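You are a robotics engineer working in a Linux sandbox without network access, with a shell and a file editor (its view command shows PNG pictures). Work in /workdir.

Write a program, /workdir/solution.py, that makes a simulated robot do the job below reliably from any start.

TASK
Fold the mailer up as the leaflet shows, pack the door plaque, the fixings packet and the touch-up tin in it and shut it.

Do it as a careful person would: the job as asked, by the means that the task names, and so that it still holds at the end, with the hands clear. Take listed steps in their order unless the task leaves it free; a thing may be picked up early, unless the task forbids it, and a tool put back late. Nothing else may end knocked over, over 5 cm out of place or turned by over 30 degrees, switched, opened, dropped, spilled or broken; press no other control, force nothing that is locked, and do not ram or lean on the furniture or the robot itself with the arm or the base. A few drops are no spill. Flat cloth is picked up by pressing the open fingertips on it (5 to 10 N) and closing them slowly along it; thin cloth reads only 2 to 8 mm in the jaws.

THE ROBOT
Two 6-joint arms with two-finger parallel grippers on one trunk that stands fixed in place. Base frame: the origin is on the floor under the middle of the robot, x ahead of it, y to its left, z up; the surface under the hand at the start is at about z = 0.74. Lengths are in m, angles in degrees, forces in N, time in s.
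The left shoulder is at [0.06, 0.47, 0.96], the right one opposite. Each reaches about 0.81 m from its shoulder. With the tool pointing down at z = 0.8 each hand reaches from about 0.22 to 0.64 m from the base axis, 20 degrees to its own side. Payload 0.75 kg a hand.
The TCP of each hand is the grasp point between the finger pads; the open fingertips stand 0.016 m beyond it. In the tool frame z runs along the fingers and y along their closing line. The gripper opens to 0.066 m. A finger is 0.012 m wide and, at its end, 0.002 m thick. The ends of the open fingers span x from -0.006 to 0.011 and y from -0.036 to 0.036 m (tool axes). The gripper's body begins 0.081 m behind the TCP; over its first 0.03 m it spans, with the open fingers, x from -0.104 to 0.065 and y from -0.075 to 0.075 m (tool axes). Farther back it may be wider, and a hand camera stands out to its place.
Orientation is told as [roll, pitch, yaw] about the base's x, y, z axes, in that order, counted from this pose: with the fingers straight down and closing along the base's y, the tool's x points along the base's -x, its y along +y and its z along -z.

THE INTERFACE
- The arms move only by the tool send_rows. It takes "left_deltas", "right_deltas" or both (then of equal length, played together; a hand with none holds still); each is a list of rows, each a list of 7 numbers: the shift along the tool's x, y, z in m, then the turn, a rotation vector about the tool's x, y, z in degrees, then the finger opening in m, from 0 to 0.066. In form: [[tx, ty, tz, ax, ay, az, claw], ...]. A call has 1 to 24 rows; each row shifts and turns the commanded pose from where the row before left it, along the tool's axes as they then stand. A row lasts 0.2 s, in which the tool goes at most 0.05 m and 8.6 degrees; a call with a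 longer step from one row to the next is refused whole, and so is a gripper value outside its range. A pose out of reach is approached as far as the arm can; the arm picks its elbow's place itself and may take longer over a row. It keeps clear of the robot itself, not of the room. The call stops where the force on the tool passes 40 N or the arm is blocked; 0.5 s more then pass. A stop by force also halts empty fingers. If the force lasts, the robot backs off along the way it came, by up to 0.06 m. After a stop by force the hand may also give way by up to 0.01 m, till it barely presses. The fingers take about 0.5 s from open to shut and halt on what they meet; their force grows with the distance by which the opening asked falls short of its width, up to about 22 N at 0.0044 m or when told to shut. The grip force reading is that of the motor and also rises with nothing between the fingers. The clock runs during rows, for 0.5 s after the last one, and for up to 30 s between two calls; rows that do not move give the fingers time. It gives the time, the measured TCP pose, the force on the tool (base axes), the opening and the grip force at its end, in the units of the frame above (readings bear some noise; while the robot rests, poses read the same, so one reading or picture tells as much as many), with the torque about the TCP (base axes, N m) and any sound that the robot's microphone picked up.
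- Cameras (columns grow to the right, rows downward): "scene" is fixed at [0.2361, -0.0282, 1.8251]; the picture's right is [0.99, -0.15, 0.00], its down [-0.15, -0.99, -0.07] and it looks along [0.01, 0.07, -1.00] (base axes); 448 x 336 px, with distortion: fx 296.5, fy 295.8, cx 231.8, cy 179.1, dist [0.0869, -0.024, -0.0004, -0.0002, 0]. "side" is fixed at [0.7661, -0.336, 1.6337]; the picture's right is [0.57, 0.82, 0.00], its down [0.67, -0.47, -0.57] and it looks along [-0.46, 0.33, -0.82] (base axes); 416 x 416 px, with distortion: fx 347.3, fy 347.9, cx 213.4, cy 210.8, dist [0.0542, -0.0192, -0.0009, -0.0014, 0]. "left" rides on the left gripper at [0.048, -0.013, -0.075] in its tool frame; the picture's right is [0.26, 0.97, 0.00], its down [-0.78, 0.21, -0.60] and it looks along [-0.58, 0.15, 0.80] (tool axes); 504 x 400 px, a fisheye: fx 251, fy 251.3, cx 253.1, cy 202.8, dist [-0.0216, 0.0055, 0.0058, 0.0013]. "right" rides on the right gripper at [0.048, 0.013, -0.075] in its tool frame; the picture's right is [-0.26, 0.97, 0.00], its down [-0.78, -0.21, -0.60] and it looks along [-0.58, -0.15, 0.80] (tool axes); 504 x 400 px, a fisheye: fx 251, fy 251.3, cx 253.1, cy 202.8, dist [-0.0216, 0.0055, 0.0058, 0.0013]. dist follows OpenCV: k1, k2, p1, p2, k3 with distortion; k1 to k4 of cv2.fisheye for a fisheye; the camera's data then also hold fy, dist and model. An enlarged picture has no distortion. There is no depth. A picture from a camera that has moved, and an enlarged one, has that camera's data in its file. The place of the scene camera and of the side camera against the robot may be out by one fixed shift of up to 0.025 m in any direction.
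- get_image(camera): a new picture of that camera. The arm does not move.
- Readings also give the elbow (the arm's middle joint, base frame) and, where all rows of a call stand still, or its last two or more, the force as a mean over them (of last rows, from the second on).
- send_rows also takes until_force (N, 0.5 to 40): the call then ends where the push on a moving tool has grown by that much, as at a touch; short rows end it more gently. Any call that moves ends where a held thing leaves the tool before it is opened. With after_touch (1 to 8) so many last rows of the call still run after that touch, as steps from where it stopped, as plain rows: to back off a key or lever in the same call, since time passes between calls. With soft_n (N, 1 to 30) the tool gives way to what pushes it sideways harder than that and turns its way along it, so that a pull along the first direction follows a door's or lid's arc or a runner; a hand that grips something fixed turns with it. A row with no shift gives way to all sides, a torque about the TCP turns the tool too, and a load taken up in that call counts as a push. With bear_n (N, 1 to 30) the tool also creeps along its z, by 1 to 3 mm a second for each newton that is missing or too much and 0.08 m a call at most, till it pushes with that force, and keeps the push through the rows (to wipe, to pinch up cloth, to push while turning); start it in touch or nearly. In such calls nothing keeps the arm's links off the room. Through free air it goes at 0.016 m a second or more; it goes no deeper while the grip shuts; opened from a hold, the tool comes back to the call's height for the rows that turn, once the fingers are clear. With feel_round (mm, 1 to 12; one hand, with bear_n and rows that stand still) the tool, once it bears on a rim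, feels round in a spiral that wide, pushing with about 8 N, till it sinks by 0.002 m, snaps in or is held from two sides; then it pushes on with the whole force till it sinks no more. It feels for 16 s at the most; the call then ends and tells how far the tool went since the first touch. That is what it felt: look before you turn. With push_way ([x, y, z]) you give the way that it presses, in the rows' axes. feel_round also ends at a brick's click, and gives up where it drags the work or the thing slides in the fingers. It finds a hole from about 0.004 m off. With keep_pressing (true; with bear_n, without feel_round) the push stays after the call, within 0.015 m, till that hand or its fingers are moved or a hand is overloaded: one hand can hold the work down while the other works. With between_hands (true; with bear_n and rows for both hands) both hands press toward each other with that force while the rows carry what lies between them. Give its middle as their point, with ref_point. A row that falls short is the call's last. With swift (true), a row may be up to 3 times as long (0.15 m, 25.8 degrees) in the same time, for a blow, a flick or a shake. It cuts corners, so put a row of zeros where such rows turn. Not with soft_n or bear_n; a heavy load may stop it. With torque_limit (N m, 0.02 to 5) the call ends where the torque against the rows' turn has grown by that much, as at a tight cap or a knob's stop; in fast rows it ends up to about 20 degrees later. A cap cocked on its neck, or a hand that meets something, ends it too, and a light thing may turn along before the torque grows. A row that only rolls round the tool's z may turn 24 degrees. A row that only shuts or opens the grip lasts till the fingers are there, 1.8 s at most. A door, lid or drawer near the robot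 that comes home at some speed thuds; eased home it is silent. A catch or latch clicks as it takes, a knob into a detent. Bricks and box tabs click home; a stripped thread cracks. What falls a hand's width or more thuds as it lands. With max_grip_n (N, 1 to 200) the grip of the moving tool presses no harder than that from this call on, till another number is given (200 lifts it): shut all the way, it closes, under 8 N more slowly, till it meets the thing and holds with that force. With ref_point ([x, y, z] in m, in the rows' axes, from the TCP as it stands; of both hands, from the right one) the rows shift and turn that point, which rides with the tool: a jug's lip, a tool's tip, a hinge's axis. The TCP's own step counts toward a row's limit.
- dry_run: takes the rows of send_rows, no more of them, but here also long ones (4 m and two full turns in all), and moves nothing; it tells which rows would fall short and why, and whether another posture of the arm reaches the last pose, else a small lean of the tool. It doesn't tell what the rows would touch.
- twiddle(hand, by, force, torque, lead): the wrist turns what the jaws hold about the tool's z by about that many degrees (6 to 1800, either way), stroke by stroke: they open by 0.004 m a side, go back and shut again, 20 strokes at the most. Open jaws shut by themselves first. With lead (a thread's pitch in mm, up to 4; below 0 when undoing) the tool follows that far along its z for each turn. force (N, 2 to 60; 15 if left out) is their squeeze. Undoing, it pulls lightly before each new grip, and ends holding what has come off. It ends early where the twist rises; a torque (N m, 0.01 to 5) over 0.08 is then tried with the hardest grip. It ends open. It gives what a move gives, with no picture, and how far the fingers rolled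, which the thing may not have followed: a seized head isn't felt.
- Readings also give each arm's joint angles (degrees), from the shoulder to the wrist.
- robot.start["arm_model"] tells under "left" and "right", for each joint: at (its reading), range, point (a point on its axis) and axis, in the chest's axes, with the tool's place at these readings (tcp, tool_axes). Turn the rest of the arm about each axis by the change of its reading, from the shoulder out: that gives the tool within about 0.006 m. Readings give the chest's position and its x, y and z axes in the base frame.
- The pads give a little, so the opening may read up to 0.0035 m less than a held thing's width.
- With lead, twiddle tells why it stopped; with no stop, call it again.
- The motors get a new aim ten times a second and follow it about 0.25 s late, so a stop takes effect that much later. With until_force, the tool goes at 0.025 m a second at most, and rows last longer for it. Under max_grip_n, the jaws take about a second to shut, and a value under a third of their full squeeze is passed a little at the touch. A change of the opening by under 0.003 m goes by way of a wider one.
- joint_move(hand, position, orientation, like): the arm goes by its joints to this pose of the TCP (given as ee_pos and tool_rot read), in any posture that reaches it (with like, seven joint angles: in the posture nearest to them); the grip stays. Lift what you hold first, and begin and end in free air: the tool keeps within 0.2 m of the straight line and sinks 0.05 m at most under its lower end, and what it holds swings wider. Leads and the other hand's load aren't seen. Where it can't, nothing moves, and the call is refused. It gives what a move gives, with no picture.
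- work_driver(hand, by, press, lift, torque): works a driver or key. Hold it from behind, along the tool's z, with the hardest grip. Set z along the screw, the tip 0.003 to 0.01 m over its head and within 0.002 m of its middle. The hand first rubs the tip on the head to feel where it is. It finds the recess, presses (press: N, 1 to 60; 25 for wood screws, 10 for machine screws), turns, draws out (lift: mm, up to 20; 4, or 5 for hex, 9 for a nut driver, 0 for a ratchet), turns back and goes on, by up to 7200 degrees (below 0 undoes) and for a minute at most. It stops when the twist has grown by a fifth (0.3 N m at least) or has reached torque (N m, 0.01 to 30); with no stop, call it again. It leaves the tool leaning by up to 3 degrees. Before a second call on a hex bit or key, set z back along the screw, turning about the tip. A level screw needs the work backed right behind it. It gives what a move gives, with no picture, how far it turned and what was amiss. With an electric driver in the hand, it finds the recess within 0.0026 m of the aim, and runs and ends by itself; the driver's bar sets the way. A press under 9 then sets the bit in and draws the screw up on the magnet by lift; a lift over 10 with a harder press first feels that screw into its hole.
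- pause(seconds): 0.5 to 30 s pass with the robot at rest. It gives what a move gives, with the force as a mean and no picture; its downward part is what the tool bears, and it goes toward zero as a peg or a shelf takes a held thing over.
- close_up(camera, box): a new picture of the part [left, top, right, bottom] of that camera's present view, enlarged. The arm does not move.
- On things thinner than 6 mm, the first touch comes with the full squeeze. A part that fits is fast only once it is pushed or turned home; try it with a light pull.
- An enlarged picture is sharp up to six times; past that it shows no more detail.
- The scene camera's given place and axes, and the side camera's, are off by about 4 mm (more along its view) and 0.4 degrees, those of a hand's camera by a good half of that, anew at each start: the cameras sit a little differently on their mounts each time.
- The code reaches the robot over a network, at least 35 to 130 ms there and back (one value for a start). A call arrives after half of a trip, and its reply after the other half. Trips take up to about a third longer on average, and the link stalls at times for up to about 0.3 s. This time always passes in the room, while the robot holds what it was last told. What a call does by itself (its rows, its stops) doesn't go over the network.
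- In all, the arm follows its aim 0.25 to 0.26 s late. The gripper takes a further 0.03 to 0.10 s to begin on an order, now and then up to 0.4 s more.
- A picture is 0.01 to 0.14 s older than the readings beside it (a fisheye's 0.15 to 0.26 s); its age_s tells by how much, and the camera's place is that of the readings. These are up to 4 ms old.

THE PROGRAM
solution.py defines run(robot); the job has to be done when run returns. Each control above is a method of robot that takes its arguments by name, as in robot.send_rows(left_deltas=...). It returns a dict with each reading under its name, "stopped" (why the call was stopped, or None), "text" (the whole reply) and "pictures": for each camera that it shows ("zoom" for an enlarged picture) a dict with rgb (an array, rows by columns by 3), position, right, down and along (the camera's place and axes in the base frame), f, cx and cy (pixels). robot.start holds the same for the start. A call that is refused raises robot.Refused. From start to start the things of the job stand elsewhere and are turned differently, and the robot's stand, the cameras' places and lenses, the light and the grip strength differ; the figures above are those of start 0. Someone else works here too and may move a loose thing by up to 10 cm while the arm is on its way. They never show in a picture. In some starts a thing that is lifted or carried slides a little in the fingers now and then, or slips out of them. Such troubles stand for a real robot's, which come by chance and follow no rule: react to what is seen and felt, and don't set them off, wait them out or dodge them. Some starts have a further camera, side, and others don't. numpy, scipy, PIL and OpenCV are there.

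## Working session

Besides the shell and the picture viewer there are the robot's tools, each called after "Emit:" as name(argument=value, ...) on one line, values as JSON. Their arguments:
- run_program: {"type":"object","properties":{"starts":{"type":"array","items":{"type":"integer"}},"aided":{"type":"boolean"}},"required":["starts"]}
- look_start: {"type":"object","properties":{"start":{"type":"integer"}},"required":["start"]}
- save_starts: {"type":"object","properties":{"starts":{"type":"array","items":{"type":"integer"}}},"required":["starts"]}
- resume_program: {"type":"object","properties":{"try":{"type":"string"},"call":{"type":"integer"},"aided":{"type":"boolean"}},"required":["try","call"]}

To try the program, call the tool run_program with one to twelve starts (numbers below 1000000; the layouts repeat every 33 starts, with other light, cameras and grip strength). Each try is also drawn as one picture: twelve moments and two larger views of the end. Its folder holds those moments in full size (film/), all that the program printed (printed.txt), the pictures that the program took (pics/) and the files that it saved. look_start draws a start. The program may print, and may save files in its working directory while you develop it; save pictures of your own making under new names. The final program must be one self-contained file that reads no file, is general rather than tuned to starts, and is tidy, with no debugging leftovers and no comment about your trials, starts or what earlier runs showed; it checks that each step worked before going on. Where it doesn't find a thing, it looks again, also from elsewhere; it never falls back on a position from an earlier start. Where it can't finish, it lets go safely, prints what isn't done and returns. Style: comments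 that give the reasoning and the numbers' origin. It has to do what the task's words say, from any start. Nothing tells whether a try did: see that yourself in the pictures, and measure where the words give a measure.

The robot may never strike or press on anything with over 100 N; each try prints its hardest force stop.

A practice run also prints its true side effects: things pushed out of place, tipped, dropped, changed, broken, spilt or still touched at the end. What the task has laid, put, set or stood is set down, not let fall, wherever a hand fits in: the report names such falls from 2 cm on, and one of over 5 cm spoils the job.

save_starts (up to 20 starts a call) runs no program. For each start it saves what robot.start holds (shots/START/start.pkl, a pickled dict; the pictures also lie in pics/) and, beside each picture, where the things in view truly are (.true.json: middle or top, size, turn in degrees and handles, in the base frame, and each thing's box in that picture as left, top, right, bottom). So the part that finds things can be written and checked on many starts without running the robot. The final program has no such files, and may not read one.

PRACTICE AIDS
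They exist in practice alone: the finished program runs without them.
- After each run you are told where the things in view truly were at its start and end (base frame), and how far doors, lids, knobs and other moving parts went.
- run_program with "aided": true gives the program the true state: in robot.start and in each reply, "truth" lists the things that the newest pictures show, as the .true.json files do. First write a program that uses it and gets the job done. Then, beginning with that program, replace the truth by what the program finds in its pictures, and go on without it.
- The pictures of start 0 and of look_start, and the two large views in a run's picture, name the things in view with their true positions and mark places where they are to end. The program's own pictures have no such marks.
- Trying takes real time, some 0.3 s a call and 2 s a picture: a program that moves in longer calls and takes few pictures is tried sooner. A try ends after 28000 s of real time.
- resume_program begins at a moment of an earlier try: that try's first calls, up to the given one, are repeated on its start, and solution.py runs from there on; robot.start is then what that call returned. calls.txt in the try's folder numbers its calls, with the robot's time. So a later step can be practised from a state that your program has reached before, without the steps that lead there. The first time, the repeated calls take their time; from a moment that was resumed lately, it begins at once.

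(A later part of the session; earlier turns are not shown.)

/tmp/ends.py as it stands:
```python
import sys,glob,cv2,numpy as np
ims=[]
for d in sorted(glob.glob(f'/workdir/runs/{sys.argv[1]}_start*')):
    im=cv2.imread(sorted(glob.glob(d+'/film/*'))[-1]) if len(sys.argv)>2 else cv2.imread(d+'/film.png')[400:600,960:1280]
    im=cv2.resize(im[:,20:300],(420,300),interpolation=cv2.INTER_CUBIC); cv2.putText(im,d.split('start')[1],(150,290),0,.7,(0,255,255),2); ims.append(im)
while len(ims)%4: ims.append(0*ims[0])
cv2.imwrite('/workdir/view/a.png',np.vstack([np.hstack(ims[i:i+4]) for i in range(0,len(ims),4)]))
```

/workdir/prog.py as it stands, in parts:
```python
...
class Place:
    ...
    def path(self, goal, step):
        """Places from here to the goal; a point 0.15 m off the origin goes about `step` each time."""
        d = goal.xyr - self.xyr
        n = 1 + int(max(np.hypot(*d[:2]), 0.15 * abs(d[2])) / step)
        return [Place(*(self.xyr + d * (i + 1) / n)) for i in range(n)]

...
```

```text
truly, at the end (base frame, m): mailer middle [0.37, 0.002, 0.741], turned -90.0 degrees; door plaque middle [0.369, 0.0, 0.751], turned -90.0 degrees; mailer inside top [0.374, 0.002, 0.743], turned -90.0 degrees; fixings packet middle [0.369, 0.037, 0.767], turned -90.0 degrees; touch-up tin middle [0.37, -0.031, 0.767], turned -152.0 degrees; mailer left wall top middle [0.37, 0.092, 0.807], turned to 86.5 degrees (shut 90.0, open 0.0); mailer right wall top middle [0.37, -0.088, 0.807], turned to 83.4 degrees (shut 90.0, open 0.0); mailer left front ear middle [0.34, 0.092, 0.772], turned to 89.5 degrees (shut 90.0, open 0.0); mailer left outer wall middle [0.37, 0.096, 0.774], turned to 89.6 degrees (shut 90.0, open 0.0); mailer right front ear middle [0.34,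 -0.088, 0.772], turned to 89.5 degrees (shut 90.0, open 0.0); mailer right outer wall middle [0.37, -0.091, 0.774], turned to 89.6 degrees (shut 90.0, open 0.0); mailer left inner wall middle [0.37, 0.089, 0.775], turned to 92.9 degrees (shut 90.0, open 0.0); mailer left lid wing middle [0.373, 0.081, 0.781], turned to 96.8 degrees (shut 90.0, open 0.0); mailer right inner wall middle [0.37, -0.084, 0.775], turned to 96.0 degrees (shut 90.0, open 0.0); name slat middle [0.31, -0.64, 0.761], turned -90.0 degrees; mailer right lid wing middle [0.373, -0.078, 0.78], turned to 94.6 degrees (shut 90.0, open 0.0)
truly, parts that move: mailer right front ear turns from 90 (shut) to 0 (open) degrees: -0 at the start, -37.9 to 159 on the way, 89.5 at the end; mailer right wall top turns from 90 (shut) to 0 (open) degrees: 0 at the start, 0 to 88.2 on the way, 83.4 at the end; mailer right outer wall turns from 90 (shut) to 0 (open) degrees: -0 at the start, -0 to 90.5 on the way, 89.6 at the end; mailer left back ear turns from 90 (shut) to 0 (open) degrees: 0 at the start, 0 to 156 on the way, 89.5 at the end; mailer right inner wall turns from 90 (shut) to 0 (open) degrees: 0 at the start, 0 to 106.2 on the way, 96 at the end; mailer left outer wall turns from 90 (shut) to 0 (open) degrees: -0 at the start, -0 to 90.4 on the way, 89.6 at the end; mailer left wall top turns from 90 (shut) to 0 (open) degrees: 0 at the start, 0 to 99.1 on the way, 86.5 at the end; mailer left lid wing turns from 90 (shut) to 0 (open) degrees: 0 at the start, -0.6 to 167.2 on the way, 96.8 at the end
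The mailer is folded, packed and shut.

start 2004: the program ran to its end; ended at 687 s after 430 calls; force stops 0; side effects: none; picture: runs/127_start2004/film.png
truly, at the start (base frame, m): mailer middle [0.306, -0.056, 0.741], turned -101.0 degrees; door plaque middle [0.477, 0.269, 0.748], turned -107.0 degrees; mailer inside top [0.309, -0.057, 0.743], turned -101.0 degrees; fixings packet middle [0.535, -0.277, 0.748], turned -35.0 degrees; touch-up tin middle [0.42, -0.306, 0.748], turned -118.0 degrees; mailer right lid wing middle [0.454, -0.192, 0.741], turned to 0.0 degrees (shut 90.0, open 0.0); mailer right back ear middle [0.368, -0.184, 0.741], turned to 0.0 degrees (shut 90.0, open 0.0); mailer lid middle [0.474, -0.088, 0.741], turned to -0.0 degrees (shut 90.0, open 0.0); mailer right wall top middle [0.276, -0.215, 0.741], turned to 0.0 degrees (shut 90.0, open 0.0); mailer right inner wall middle [0.269, -0.25, 0.741], turned to 0.0 degrees (shut 90.0, open 0.0); mailer right outer wall middle [0.282, -0.18, 0.741], turned to -0.0 degrees (shut 90.0, open 0.0); mailer back wall middle [0.391, -0.072, 0.741], turned to -0.0 degrees (shut 90.0, open 0.0); mailer tuck flap middle [0.554, -0.103, 0.741], turned to -0.0 degrees (shut 90.0, open 0.0); mailer left front ear middle [0.243, 0.071, 0.741], turned to -0.0 degrees (shut 90.0, open 0.0); mailer left outer wall middle [0.329, 0.067, 0.741], turned to -0.0 degrees (shut 90.0, open 0.0); mailer left wall top middle [0.336, 0.103, 0.741], turned to 0.0 degrees (shut 90.0, open 0.0)
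truly, at the end (base frame, m): mailer middle [0.353, -0.001, 0.741], turned -88.0 degrees; door plaque middle [0.356, 0.001, 0.751], turned -88.0 degrees; mailer inside top [0.357, -0.001, 0.743], turned -88.0 degrees; fixings packet middle [0.359, 0.031, 0.767], turned 90.0 degrees; touch-up tin middle [0.362, -0.037, 0.767], turned 44.0 degrees; mailer right wall top middle [0.355, -0.092, 0.807], turned to 85.9 degrees (shut 90.0, open 0.0); mailer left wall top middle [0.351, 0.089, 0.807], turned to 84.2 degrees (shut 90.0, open 0.0); mailer right front ear middle [0.326, -0.092, 0.772], turned to 89.5 degrees (shut 90.0, open 0.0); mailer right outer wall middle [0.355, -0.095, 0.774], turned to 89.6 degrees (shut 90.0, open 0.0); mailer left front ear middle [0.321, 0.088, 0.772], turned to 89.5 degrees (shut 90.0, open 0.0); mailer left outer wall middle [0.35, 0.092, 0.774], turned to 89.6 degrees (shut 90.0, open 0.0); mailer right inner wall middle [0.355, -0.088, 0.775], turned to 93.4 degrees (shut 90.0, open 0.0); mailer right lid wing middle [0.358, -0.082, 0.78], turned to 92.2 degrees (shut 90.0, open 0.0); mailer left inner wall middle [0.351, 0.085, 0.775], turned to 95.1 degrees (shut 90.0, open 0.0); mailer left lid wing middle [0.354, 0.079, 0.78], turned to 93.3 degrees (shut 90.0, open 0.0); mailer right back ear middle [0.386, -0.091, 0.773], turned to 89.5 degrees (shut 90.0, open 0.0)
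truly, parts that move: mailer right lid wing turns from 90 (shut) to 0 (open) degrees: 0 at the start, -7.6 to 165.1 on the way, 92.2 at the end; mailer right back ear turns from 90 (shut) to 0 (open) degrees: 0 at the start, 0 to 159 on the way, 89.5 at the end; mailer lid turns from 90 (shut) to 0 (open) degrees: -0 at the start, -48.7 to 99.2 on the way, 93.1 at the end; mailer right wall top turns from 90 (shut) to 0 (open) degrees: 0 at the start, 0 to 86.3 on the way, 85.9 at the end; mailer right inner wall turns from 90 (shut) to 0 (open) degrees: 0 at the start, 0 to 108.7 on the way, 93.4 at the end; mailer right outer wall turns from 90 (shut) to 0 (open) degrees: -0 at the start, -0 to 90.4 on the way, 89.6 at the end; mailer back wall turns from 90 (shut) to 0 (open) degrees: -0 at the start, -0 to 90.8 on the way, 89.3 at the end; mailer tuck flap turns from 90 (shut) to 0 (open) degrees: -0 at the start, -0 to 102 on the way, 86.4 at the end
The mailer is folded, packed and shut.

start 2005: the program ran to its end; ended at 766 s after 481 calls; force stops 6, the hardest at 40 N; side effects: none; picture: runs/127_start2005/film.png
truly, at the start (base frame, m): mailer middle [0.281, 0.027, 0.741], turned -82.0 degrees; door plaque middle [0.38, 0.452, 0.748], turned -97.0 degrees; mailer inside top [0.285, 0.027, 0.743], turned -82.0 degrees; fixings packet middle [0.432, -0.277, 0.748], turned -108.0 degrees; touch-up tin middle [0.537, -0.217, 0.748], turned 80.0 degrees; mailer left back ear middle [0.35, 0.151, 0.741], turned to 0.0 degrees (shut 90.0, open 0.0); mailer left outer wall middle [0.264, 0.152, 0.741], turned to -0.0 degrees (shut 90.0, open 0.0); mailer left wall top middle [0.259, 0.187, 0.741], turned to 0.0 degrees (shut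 90.0, open 0.0); mailer back wall middle [0.366, 0.038, 0.741], turned to -0.0 degrees (shut 90.0, open 0.0); mailer left lid wing middle [0.437, 0.154, 0.741], turned to 0.0 degrees (shut 90.0, open 0.0); mailer left inner wall middle [0.255, 0.222, 0.741], turned to 0.0 degrees (shut 90.0, open 0.0); mailer right wall top middle [0.302, -0.134, 0.741], turned to 0.0 degrees (shut 90.0, open 0.0); mailer right inner wall middle [0.306, -0.168, 0.741], turned to 0.0 degrees (shut 90.0, open 0.0); mailer left front ear middle [0.181, 0.129, 0.741], turned to -0.0 degrees (shut 90.0, open 0.0); mailer lid middle [0.451, 0.049, 0.741], turned to -0.0 degrees (shut 90.0, open 0.0); mailer right outer wall middle [0.297, -0.098, 0.741], turned to -0.0 degrees (shut 90.0, open 0.0)
truly, at the end (base frame, m): mailer middle [0.367, 0.008, 0.741], turned -89.0 degrees; door plaque middle [0.365, 0.009, 0.751], turned 91.0 degrees; mailer inside top [0.371, 0.008, 0.743], turned -89.0 degrees; fixings packet middle [0.364, 0.042, 0.767], turned -87.0 degrees; touch-up tin middle [0.372, -0.026, 0.767], turned -157.0 degrees; mailer left wall top middle [0.365, 0.098, 0.807], turned to 86.3 degrees (shut 90.0, open 0.0); mailer right wall top middle [0.369, -0.082, 0.807], turned to 88.9 degrees (shut 90.0, open 0.0); mailer left front ear middle [0.334, 0.097, 0.773], turned to 89.5 degrees (shut 90.0, open 0.0); mailer left outer wall middle [0.365, 0.101, 0.774], turned to 89.6 degrees (shut 90.0, open 0.0); mailer left inner wall middle [0.365, 0.094, 0.775], turned to 93.0 degrees (shut 90.0, open 0.0); mailer right front ear middle [0.338, -0.083, 0.773], turned to 89.5 degrees (shut 90.0, open 0.0); mailer left lid wing middle [0.367, 0.088, 0.78], turned to 93.8 degrees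 (shut 90.0, open 0.0); mailer right outer wall middle [0.369, -0.086, 0.774], turned to 89.6 degrees (shut 90.0, open 0.0); name slat middle [0.31, -0.64, 0.761], turned -90.0 degrees; mailer left back ear middle [0.394, 0.098, 0.772], turned to 89.5 degrees (shut 90.0, open 0.0); mailer right inner wall middle [0.369, -0.079, 0.775], turned to 90.4 degrees (shut 90.0, open 0.0)
truly, parts that move: mailer left back ear turns from 90 (shut) to 0 (open) degrees: 0 at the start, 0 to 156.5 on the way, 89.5 at the end; mailer left outer wall turns from 90 (shut) to 0 (open) degrees: -0 at the start, -7.4 to 90.4 on the way, 89.6 at the end; mailer left wall top turns from 90 (shut) to 0 (open) degrees: 0 at the start, 0 to 98.9 on the way, 86.3 at the end; mailer back wall turns from 90 (shut) to 0 (open) degrees: -0 at the start, -0 to 96.2 on the way, 91.1 at the end; mailer left lid wing turns from 90 (shut) to 0 (open) degrees: 0 at the start, 0 to 166.9 on the way, 93.8 at the end; mailer left inner wall turns from 90 (shut) to 0 (open) degrees: 0 at the start, -0.1 to 107.3 on the way, 93 at the end; mailer right wall top turns from 90 (shut) to 0 (open) degrees: 0 at the start, 0 to 95.5 on the way, 88.9 at the end; mailer right inner wall turns from 90 (shut) to 0 (open) degrees: 0 at the start, 0 to 110 on the way, 90.4 at the end
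The mailer is folded, packed and shut.

start 2006: the program ran to its end; ended at 722 s after 428 calls; force stops 1, the hardest at 40 N; side effects: none; picture: runs/127_start2006/film.png
truly, at the start (base frame, m): mailer middle [0.322, 0.036, 0.741], turned -66.0 degrees; door plaque middle [0.384, 0.334, 0.748], turned 120.0 degrees; mailer inside top [0.326, 0.037, 0.743], turned -66.0 degrees; fixings packet middle [0.281, -0.389, 0.748], turned 15.0 degrees; touch-up tin middle [0.369, -0.292, 0.748], turned 132.0 degrees; mailer right inner wall middle [0.403, -0.144, 0.741], turned to 0.0 degrees (shut 90.0, open 0.0); mailer right wall top middle [0.389, -0.112, 0.741], turned to 0.0 degrees (shut 90.0, open 0.0); mailer left back ear middle [0.353, 0.174, 0.741], turned to 0.0 degrees (shut 90.0, open 0.0); mailer back wall middle [0.401, 0.071, 0.741], turned to -0.0 degrees (shut 90.0, open 0.0); mailer left outer wall middle [0.27, 0.151, 0.741], turned to -0.0 degrees (shut 90.0, open 0.0); mailer right outer wall middle [0.374, -0.079, 0.741], turned to -0.0 degrees (shut 90.0, open 0.0); mailer left wall top middle [0.256, 0.183, 0.741], turned to 0.0 degrees (shut 90.0, open 0.0); mailer left lid wing middle [0.435, 0.203, 0.741], turned to 0.0 degrees (shut 90.0, open 0.0); mailer right front ear middle [0.291, -0.103, 0.741], turned to -0.0 degrees (shut 90.0, open 0.0); mailer lid middle [0.478, 0.106, 0.741], turned to -0.0 degrees (shut 90.0, open 0.0); mailer right back ear middle [0.447, -0.033, 0.741], turned to 0.0 degrees (shut 90.0, open 0.0)
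truly, at the end (base frame, m): mailer middle [0.369, 0.002, 0.741], turned -90.0 degrees; door plaque middle [0.368, 0.006, 0.751], turned 90.0 degrees; mailer inside top [0.373, 0.002, 0.743], turned -90.0 degrees; fixings packet middle [0.366, 0.037, 0.767], turned 90.0 degrees; touch-up tin middle [0.371, -0.033, 0.767], turned -67.0 degrees; mailer left wall top middle [0.369, 0.092, 0.807], turned to 85.8 degrees (shut 90.0, open 0.0); mailer right wall top middle [0.369, -0.088, 0.807], turned to 83.6 degrees (shut 90.0, open 0.0); mailer left front ear middle [0.34, 0.092, 0.772], turned to 89.5 degrees (shut 90.0, open 0.0); mailer right front ear middle [0.339, -0.088, 0.772], turned to 89.5 degrees (shut 90.0, open 0.0); mailer left outer wall middle [0.369, 0.096, 0.774], turned to 89.6 degrees (shut 90.0, open 0.0); mailer right outer wall middle [0.369, -0.091, 0.774], turned to 89.6 degrees (shut 90.0, open 0.0); mailer left inner wall middle [0.369, 0.089, 0.775], turned to 93.5 degrees (shut 90.0, open 0.0); mailer right inner wall middle [0.369, -0.084, 0.775], turned to 95.7 degrees (shut 90.0, open 0.0); mailer left lid wing middle [0.372, 0.083, 0.78], turned to 92.9 degrees (shut 90.0, open 0.0); mailer right lid wing middle [0.372, -0.079, 0.78], turned to 92.7 degrees (shut 90.0, open 0.0); mailer left back ear middle [0.399, 0.092, 0.773], turned to 89.5 degrees (shut 90.0, open 0.0)
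truly, parts that move: mailer right inner wall turns from 90 (shut) to 0 (open) degrees: 0 at the start, 0 to 107.8 on the way, 95.7 at the end; mailer right wall top turns from 90 (shut) to 0 (open) degrees: 0 at the start, 0 to 87.7 on the way, 83.6 at the end; mailer left back ear turns from 90 (shut) to 0 (open) degrees: 0 at the start, 0 to 152.6 on the way, 89.5 at the end; mailer back wall turns from 90 (shut) to 0 (open) degrees: -0 at the start, -0.1 to 89.9 on the way, 89.3 at the end; mailer left outer wall turns from 90 (shut) to 0 (open) degrees: -0 at the start, -0 to 90.4 on the way, 89.6 at the end; mailer right outer wall turns from 90 (shut) to 0 (open) degrees: -0 at the start, -0 to 90.5 on the way, 89.6 at the end; mailer left wall top turns from 90 (shut) to 0 (open) degrees: 0 at the start, 0 to 99.5 on the way, 85.8 at the end; mailer left lid wing turns from 90 (shut) to 0 (open) degrees: 0 at the start, 0 to 165.5 on the way, 92.9 at the end
The mailer is folded, packed and shut.

start 2007: the program ran to its end; ended at 704 s after 427 calls; force stops 1, the hardest at 40 N; side effects: none; picture: runs/127_start2007/film.png
truly, at the start (base frame, m): mailer middle [0.324, -0.002, 0.741], turned -87.0 degrees; door plaque middle [0.3, 0.336, 0.748], turned 127.0 degrees; mailer inside top [0.328, -0.002, 0.743], turned -87.0 degrees; fixings packet middle [0.381, -0.291, 0.748], turned 132.0 degrees; touch-up tin middle [0.486, -0.314, 0.748], turned -162.0 degrees; mailer right inner wall middle [0.333, -0.199, 0.741], turned to 0.0 degrees (shut 90.0, open 0.0); mailer right wall top middle [0.332, -0.164, 0.741], turned to 0.0 degrees (shut 90.0, open 0.0); mailer right outer wall middle [0.33, -0.128, 0.741], turned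 to -0.0 degrees (shut 90.0, open 0.0); mailer right back ear middle [0.414, -0.112, 0.741], turned to 0.0 degrees (shut 90.0, open 0.0); mailer right lid wing middle [0.5, -0.099, 0.741], turned to 0.0 degrees (shut 90.0, open 0.0); mailer right front ear middle [0.244, -0.12, 0.741], turned to -0.0 degrees (shut 90.0, open 0.0); mailer left outer wall middle [0.317, 0.124, 0.741], turned to -0.0 degrees (shut 90.0, open 0.0); mailer left front ear middle [0.233, 0.107, 0.741], turned to -0.0 degrees (shut 90.0, open 0.0); mailer front wall middle [0.238, -0.006, 0.741], turned to 0.0 degrees (shut 90.0, open 0.0); mailer back wall middle [0.41, 0.002, 0.741], turned to -0.0 degrees (shut 90.0, open 0.0); mailer left wall top middle [0.316, 0.16, 0.741], turned to 0.0 degrees (shut 90.0, open 0.0)
truly, at the end (base frame, m): mailer middle [0.367, 0.001, 0.741], turned -88.0 degrees; door plaque middle [0.364, -0.002, 0.751], turned -88.0 degrees; mailer inside top [0.371, 0.001, 0.743], turned -88.0 degrees; touch-up tin middle [0.366, -0.034, 0.767], turned -23.0 degrees; mailer left wall top middle [0.364, 0.091, 0.807], turned to 82.0 degrees (shut 90.0, open 0.0); mailer right wall top middle [0.371, -0.089, 0.807], turned to 83.4 degrees (shut 90.0, open 0.0); mailer left front ear middle [0.334, 0.089, 0.772], turned to 89.5 degrees (shut 90.0, open 0.0); mailer left outer wall middle [0.363, 0.094, 0.774], turned to 89.6 degrees (shut 90.0, open 0.0); mailer left inner wall middle [0.364, 0.087, 0.775], turned to 97.3 degrees (shut 90.0, open 0.0); mailer left lid wing middle [0.367, 0.08, 0.781], turned to 95.7 degrees (shut 90.0, open 0.0); mailer right front ear middle [0.342, -0.091, 0.772], turned to 89.5 degrees (shut 90.0, open 0.0); mailer left back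 ear middle [0.394, 0.092, 0.773], turned to 89.5 degrees (shut 90.0, open 0.0); mailer right outer wall middle [0.371, -0.093, 0.774], turned to 89.6 degrees (shut 90.0, open 0.0); mailer right inner wall middle [0.371, -0.086, 0.775], turned to 95.9 degrees (shut 90.0, open 0.0); mailer right lid wing middle [0.374, -0.079, 0.78], turned to 94.2 degrees (shut 90.0, open 0.0); mailer right back ear middle [0.401, -0.088, 0.773], turned to 89.5 degrees (shut 90.0, open 0.0)
truly, parts that move: mailer right inner wall turns from 90 (shut) to 0 (open) degrees: 0 at the start, -0.1 to 108.8 on the way, 95.9 at the end; mailer right wall top turns from 90 (shut) to 0 (open) degrees: 0 at the start, 0 to 85.2 on the way, 83.4 at the end; mailer right outer wall turns from 90 (shut) to 0 (open) degrees: -0 at the start, -0 to 90.4 on the way, 89.6 at the end; mailer right back ear turns from 90 (shut) to 0 (open) degrees: 0 at the start, 0 to 157.2 on the way, 89.5 at the end; mailer right lid wing turns from 90 (shut) to 0 (open) degrees: 0 at the start, -9.2 to 166.4 on the way, 94.2 at the end; mailer right front ear turns from 90 (shut) to 0 (open) degrees: -0 at the start, -33.7 to 160.9 on the way, 89.5 at the end; mailer left outer wall turns from 90 (shut) to 0 (open) degrees: -0 at the start, -0 to 90.4 on the way, 89.6 at the end; mailer left front ear turns from 90 (shut) to 0 (open) degrees: -0 at the start, -33.7 to 162.9 on the way, 89.5 at the end
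The mailer is folded, packed and shut.

start 2008: the program ran to its end; ended at 721 s after 455 calls; force stops 3, the hardest at 49 N; side effects: none; picture: runs/127_start2008/film.png
truly, at the start (base frame, m): mailer middle [0.34, 0.017, 0.741], turned -53.0 degrees; door plaque middle [0.458, 0.372, 0.748], turned 145.0 degrees; mailer inside top [0.343, 0.019, 0.743], turned -53.0 degrees; fixings packet middle [0.447, -0.291, 0.748], turned -122.0 degrees; touch-up tin middle [0.351, -0.233, 0.748], turned 139.0 degrees; mailer left back ear middle [0.34, 0.159, 0.741], turned to 0.0 degrees (shut 90.0, open 0.0); mailer left outer wall middle [0.264, 0.118, 0.741], turned to -0.0 degrees (shut 90.0, open 0.0); mailer right front ear middle [0.34, -0.125, 0.741], turned to -0.0 degrees (shut 90.0, open 0.0); mailer left wall top middle [0.243, 0.146, 0.741], turned to 0.0 degrees (shut 90.0, open 0.0); mailer back wall middle [0.409, 0.069, 0.741], turned to -0.0 degrees (shut 90.0, open 0.0); mailer left lid wing middle [0.414, 0.205, 0.741], turned to 0.0 degrees (shut 90.0, open 0.0); mailer left inner wall middle [0.222, 0.175, 0.741], turned to 0.0 degrees (shut 90.0, open 0.0); mailer right outer wall middle [0.416, -0.084, 0.741], turned to -0.0 degrees (shut 90.0, open 0.0); mailer right wall top middle [0.437, -0.113, 0.741], turned to 0.0 degrees (shut 90.0, open 0.0); mailer front wall middle [0.271, -0.035, 0.741], turned to 0.0 degrees (shut 90.0, open 0.0); mailer lid middle [0.477, 0.12, 0.741], turned to -0.0 degrees (shut 90.0, open 0.0)
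truly, at the end (base frame, m): mailer middle [0.368, 0.001, 0.741], turned -88.0 degrees; door plaque middle [0.368, 0.002, 0.751], turned 91.0 degrees; mailer inside top [0.372, 0.001, 0.743], turned -88.0 degrees; fixings packet middle [0.363, 0.03, 0.767], turned -89.0 degrees; touch-up tin middle [0.37, -0.036, 0.767], turned -80.0 degrees; mailer left wall top middle [0.366, 0.091, 0.807], turned to 84.9 degrees (shut 90.0, open 0.0); mailer right wall top middle [0.371, -0.089, 0.807], turned to 85.5 degrees (shut 90.0, open 0.0); mailer left front ear middle [0.337, 0.09, 0.772], turned to 89.5 degrees (shut 90.0, open 0.0); mailer left outer wall middle [0.366, 0.094, 0.774], turned to 89.6 degrees (shut 90.0, open 0.0); mailer right front ear middle [0.341, -0.09, 0.772], turned to 89.5 degrees (shut 90.0, open 0.0); mailer left inner wall middle [0.366, 0.087, 0.775], turned to 94.4 degrees (shut 90.0, open 0.0); mailer left lid wing middle [0.37, 0.081, 0.78], turned to 93.9 degrees (shut 90.0, open 0.0); mailer right outer wall middle [0.371, -0.093, 0.774], turned to 89.6 degrees (shut 90.0, open 0.0); mailer right inner wall middle [0.371, -0.086, 0.775], turned to 93.9 degrees (shut 90.0, open 0.0); mailer left back ear middle [0.397, 0.092, 0.773], turned to 89.5 degrees (shut 90.0, open 0.0); mailer right lid wing middle [0.374, -0.08, 0.78], turned to 91.9 degrees (shut 90.0, open 0.0)
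truly, parts that move: mailer left back ear turns from 90 (shut) to 0 (open) degrees: 0 at the start, 0 to 159.5 on the way, 89.5 at the end; mailer left outer wall turns from 90 (shut) to 0 (open) degrees: -0 at the start, -6.4 to 90.4 on the way, 89.6 at the end; mailer right front ear turns from 90 (shut) to 0 (open) degrees: -0 at the start, -37.3 to 163.4 on the way, 89.5 at the end; mailer left wall top turns from 90 (shut) to 0 (open) degrees: 0 at the start, 0 to 99.3 on the way, 84.9 at the end; mailer back wall turns from 90 (shut) to 0 (open) degrees: -0 at the start, -0.1 to 95.9 on the way, 89.3 at the end; mailer left lid wing turns from 90 (shut) to 0 (open) degrees: 0 at the start, 0 to 166.7 on the way, 93.9 at the end; mailer left inner wall turns from 90 (shut) to 0 (open) degrees: 0 at the start, -0.1 to 107.1 on the way, 94.4 at the end; mailer right outer wall turns from 90 (shut) to 0 (open) degrees: -0 at the start, -0 to 90.4 on the way, 89.6 at the end
The mailer is folded, packed and shut.

start 2009: the program ran to its end; ended at 692 s after 419 calls; force stops 3, the hardest at 40 N; side effects: none; picture: runs/127_start2009/film.png
truly, at the start (base frame, m): mailer middle [0.312, -0.074, 0.741], turned -89.0 degrees; door plaque middle [0.319, 0.377, 0.748], turned 171.0 degrees; mailer inside top [0.316, -0.074, 0.743], turned -89.0 degrees; fixings packet middle [0.433, -0.427, 0.748], turned -67.0 degrees; touch-up tin middle [0.504, -0.27, 0.748], turned 61.0 degrees; mailer left outer wall middle [0.31, 0.052, 0.741], turned to -0.0 degrees (shut 90.0, open 0.0); mailer left back ear middle [0.396, 0.041, 0.741], turned to 0.0 degrees (shut 90.0, open 0.0); mailer left wall top middle [0.31, 0.087, 0.741], turned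 to 0.0 degrees (shut 90.0, open 0.0); mailer left inner wall middle [0.309, 0.123, 0.741], turned to 0.0 degrees (shut 90.0, open 0.0); mailer left lid wing middle [0.482, 0.034, 0.741], turned to 0.0 degrees (shut 90.0, open 0.0); mailer left front ear middle [0.225, 0.038, 0.741], turned to -0.0 degrees (shut 90.0, open 0.0); mailer back wall middle [0.399, -0.073, 0.741], turned to -0.0 degrees (shut 90.0, open 0.0); mailer right inner wall middle [0.315, -0.272, 0.741], turned to 0.0 degrees (shut 90.0, open 0.0); mailer right wall top middle [0.314, -0.236, 0.741], turned to 0.0 degrees (shut 90.0, open 0.0); mailer right back ear middle [0.399, -0.187, 0.741], turned to 0.0 degrees (shut 90.0, open 0.0); mailer right outer wall middle [0.314, -0.2, 0.741], turned to -0.0 degrees (shut 90.0, open 0.0)
truly, at the end (base frame, m): mailer middle [0.37, 0.004, 0.741], turned -87.0 degrees; door plaque middle [0.37, 0.003, 0.751], turned 94.0 degrees; mailer inside top [0.374, 0.004, 0.743], turned -87.0 degrees; fixings packet middle [0.364, 0.036, 0.767], turned 93.0 degrees; touch-up tin middle [0.383, -0.031, 0.767], turned -173.0 degrees; mailer left wall top middle [0.365, 0.094, 0.807], turned to 84.5 degrees (shut 90.0, open 0.0); mailer right wall top middle [0.375, -0.086, 0.807], turned to 86.8 degrees (shut 90.0, open 0.0); mailer left front ear middle [0.336, 0.092, 0.772], turned to 89.5 degrees (shut 90.0, open 0.0); mailer left outer wall middle [0.365, 0.097, 0.774], turned to 89.6 degrees (shut 90.0, open 0.0); mailer left inner wall middle [0.365, 0.09, 0.775], turned to 94.8 degrees (shut 90.0, open 0.0); mailer left lid wing middle [0.369, 0.084, 0.78], turned to 94.3 degrees (shut 90.0, open 0.0); mailer left back ear middle [0.396, 0.095, 0.773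], turned to 89.5 degrees (shut 90.0, open 0.0); mailer right outer wall middle [0.375, -0.09, 0.774], turned to 89.6 degrees (shut 90.0, open 0.0); mailer right inner wall middle [0.374, -0.082, 0.775], turned to 92.5 degrees (shut 90.0, open 0.0); mailer right lid wing middle [0.377, -0.077, 0.78], turned to 93.0 degrees (shut 90.0, open 0.0); mailer right back ear middle [0.405, -0.085, 0.773], turned to 89.5 degrees (shut 90.0, open 0.0)
truly, parts that move: mailer left outer wall turns from 90 (shut) to 0 (open) degrees: -0 at the start, -0 to 90.4 on the way, 89.6 at the end; mailer left back ear turns from 90 (shut) to 0 (open) degrees: 0 at the start, 0 to 159.5 on the way, 89.5 at the end; mailer left wall top turns from 90 (shut) to 0 (open) degrees: 0 at the start, 0 to 99.4 on the way, 84.5 at the end; mailer left inner wall turns from 90 (shut) to 0 (open) degrees: 0 at the start, 0 to 108.9 on the way, 94.8 at the end; mailer left lid wing turns from 90 (shut) to 0 (open) degrees: 0 at the start, 0 to 166.5 on the way, 94.3 at the end; mailer left front ear turns from 90 (shut) to 0 (open) degrees: -0 at the start, -34.6 to 162.8 on the way, 89.5 at the end; mailer back wall turns from 90 (shut) to 0 (open) degrees: -0 at the start, -0.1 to 89.8 on the way, 89.3 at the end; mailer right inner wall turns from 90 (shut) to 0 (open) degrees: 0 at the start, 0 to 107 on the way, 92.5 at the end
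The mailer is folded, packed and shut.
```

```bash
cd /workdir; python3 /tmp/ends.py 127; ls runs/127_start2007/film runs/127_start2000/pics | head -80; tail -5 runs/127_start2007/calls.txt
```

```text
runs/127_start2000/pics:
000_left.json
000_left.png
000_right.json
000_right.png
000_scene.json
000_scene.png
000_side.json
000_side.png
002_zoom.json
002_zoom.png
003_zoom.json
003_zoom.png
004_zoom.json
004_zoom.png
007_left.json
007_left.png
008_right.json
008_right.png
010_left.json
010_left.png
011_right.json
011_right.png
014_left.json
014_left.png
015_right.json
015_right.png
017_left.json
017_left.png
018_right.json
018_right.png
021_left.json
021_left.png
022_right.json
022_right.png
024_left.json
024_left.png
025_right.json
025_right.png
026_zoom.json
026_zoom.png
029_scene.json
029_scene.png
030_right.json
030_right.png
033_right.json
033_right.png
048_right.json
048_right.png
064_zoom.json
064_zoom.png
069_zoom.json
069_zoom.png
071_zoom.json
071_zoom.png
076_zoom.json
076_zoom.png
079_zoom.json
079_zoom.png
080_left.json
080_left.png
081_right.json
081_right.png
093_zoom.json
093_zoom.png
094_left.json
094_left.png
095_right.json
095_right.png
113_zoom.json
113_zoom.png
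114_left.json
114_left.png
115_right.json
115_right.png
127_zoom.json
127_zoom.png
128_left.json
128_left.png
129_right.json
423 698.8 s send_rows
424 698.9 s close_up
425 699.0 s get_image
426 699.2 s get_image
427 703.8 s send_rows
```

View /workdir/view/a.png

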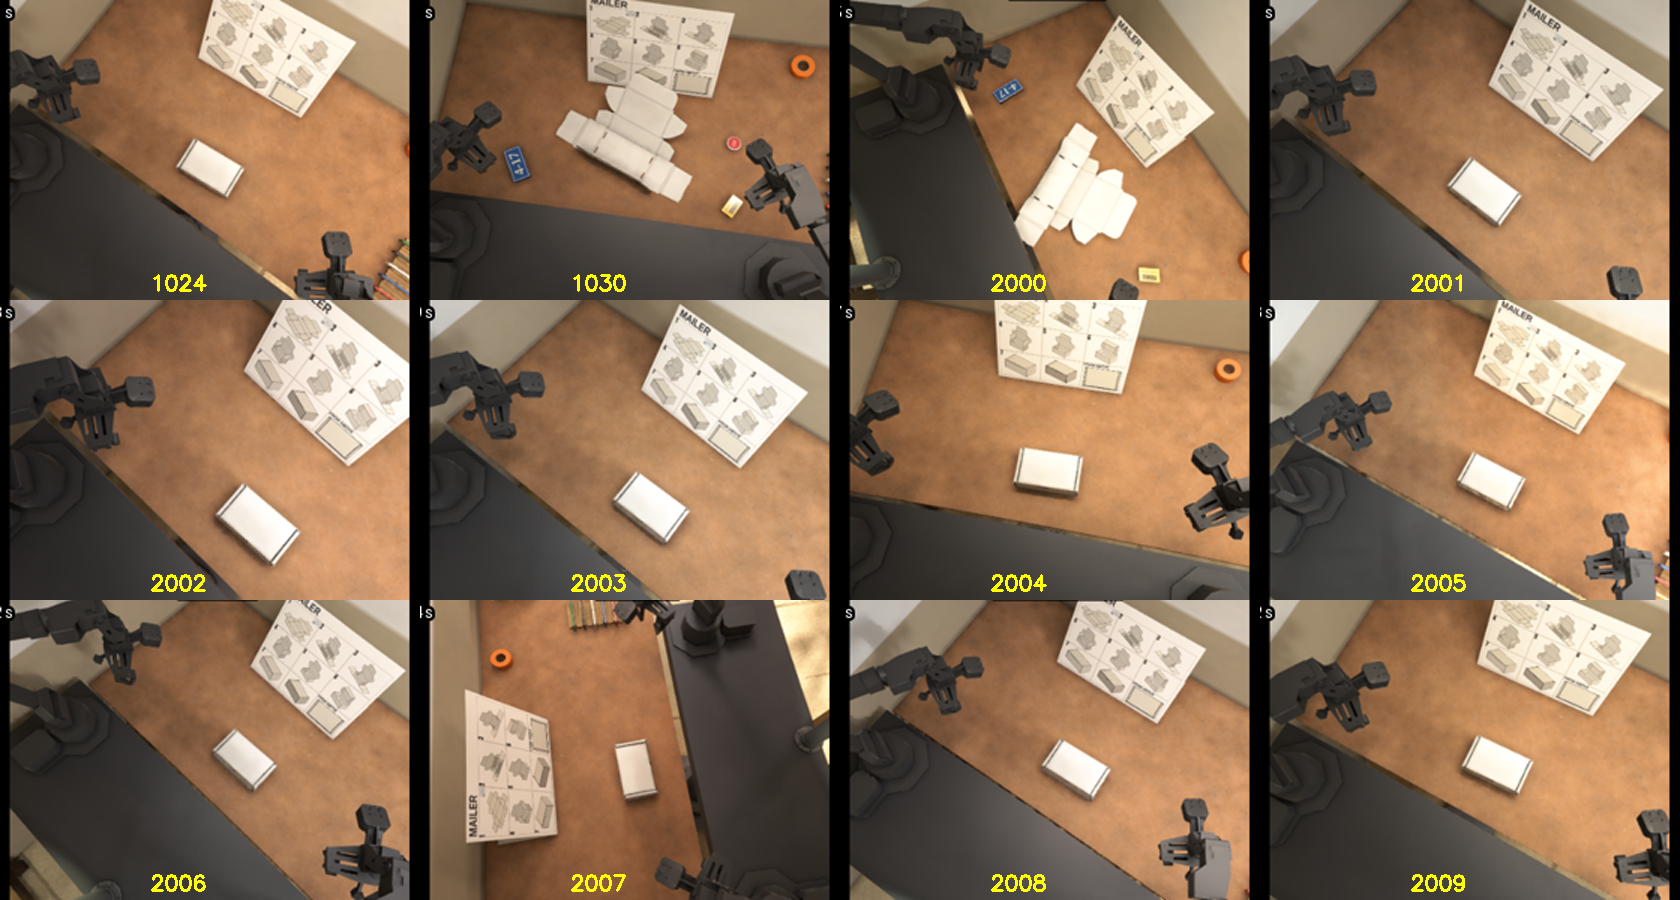

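View /workdir/runs/127_start2007/film.png

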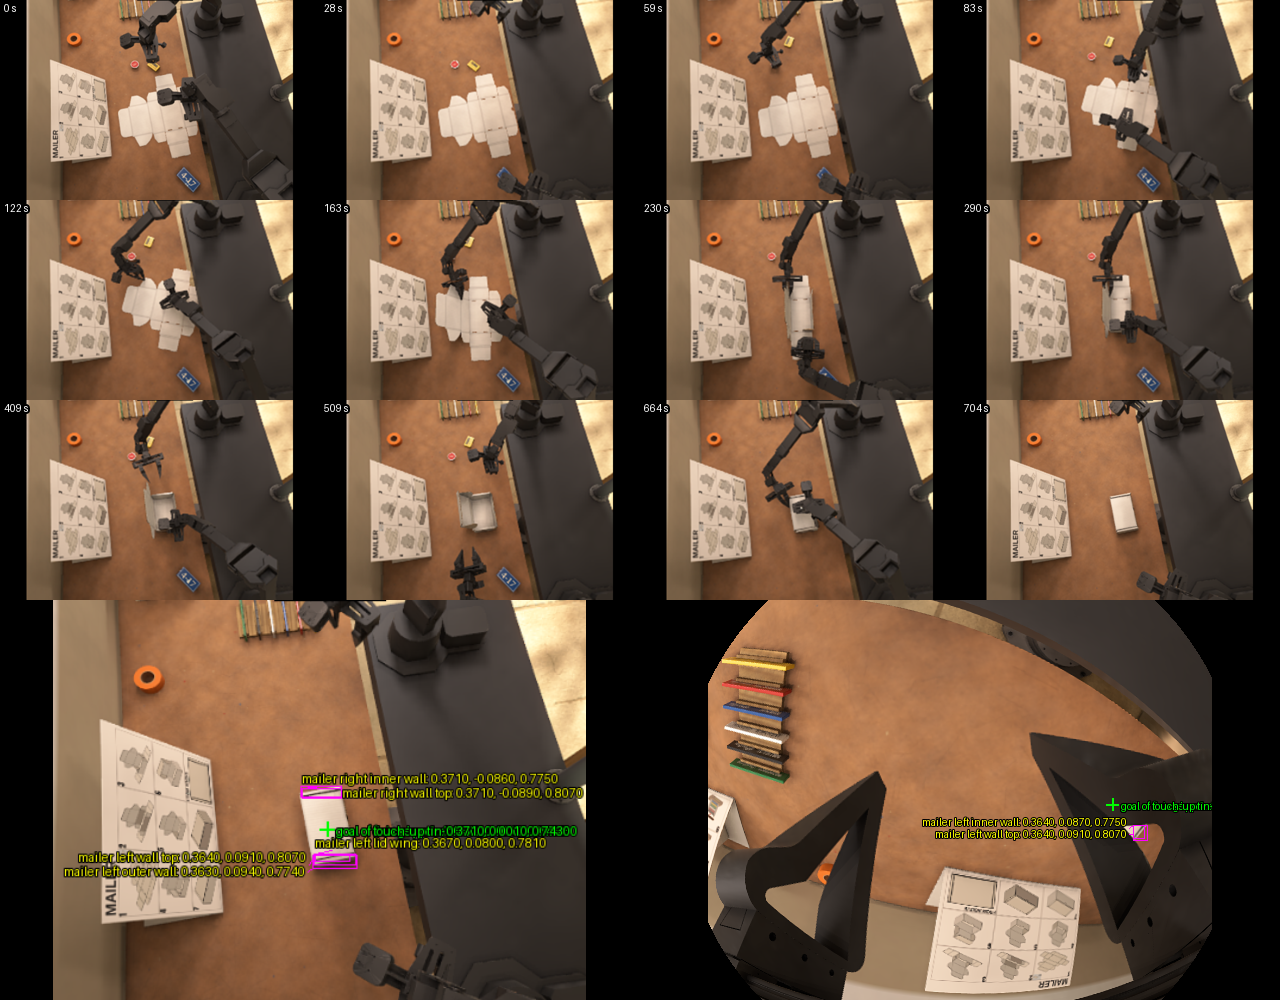

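```bash
cd /workdir; cat > /tmp/m9.py <<'EOF'
import cv2,glob,numpy as np,os
def sheet(files,out,cols,w=400,h=300):
    ims=[]
    for f in files:
        im=cv2.resize(cv2.imread(f),(w,h)); cv2.putText(im,os.path.basename(f)[:-4],(5,20),0,0.6,(0,255,255),2); ims.append(im)
    while len(ims)%cols: ims.append(np.zeros((h,w,3),np.uint8))
    cv2.imwrite(out,np.vstack([np.hstack(ims[i:i+cols]) for i in range(0,len(ims),cols)]))
z=sorted(glob.glob('runs/127_start2007/pics/*_zoom.png'))
sheet(z[-12:-4],'view/b.png',4)
z=sorted(glob.glob('runs/127_start2000/pics/*_zoom.png'))[-4:]
r=sorted(glob.glob('runs/127_start2000/pics/*_right.png'))[-4:]
z2=sorted(glob.glob('runs/127_start1030/pics/*_zoom.png'))[-12:]
sheet(z+r+z2,'view/c.png',4)
EOF
python3 /tmp/m9.py; sed -n 95,140p runs/127_start2000/calls.txt | tr '\n' ';'
```

```text
95 140.1 s get_image;96 140.2 s get_image;97 146.5 s send_rows;98 147.6 s send_rows;99 149.0 s send_rows;100 150.0 s send_rows;101 150.9 s send_rows;102 151.9 s send_rows;103 152.8 s send_rows;104 154.8 s send_rows;105 159.4 s send_rows;106 159.5 s close_up;107 159.6 s get_image;108 159.7 s get_image;109 164.7 s send_rows;110 167.4 s send_rows;111 167.5 s close_up;112 167.6 s get_image;113 167.7 s get_image;114 169.9 s send_rows;115 172.3 s send_rows;116 177.7 s send_rows;117 180.9 s send_rows;118 184.7 s send_rows;119 184.7 s close_up;120 184.8 s get_image;121 184.9 s get_image;122 188.4 s send_rows;123 189.4 s send_rows;124 190.3 s send_rows;125 195.0 s send_rows;126 197.2 s send_rows;127 199.4 s send_rows;128 201.9 s pause;129 203.2 s send_rows;130 206.4 s send_rows;131 207.9 s send_rows;132 209.4 s send_rows;133 213.4 s send_rows;134 213.5 s close_up;135 213.6 s get_image;136 213.7 s get_image;137 216.8 s send_rows;138 218.5 s send_rows;139 224.1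 s send_rows;140 225.3 s send_rows;
```

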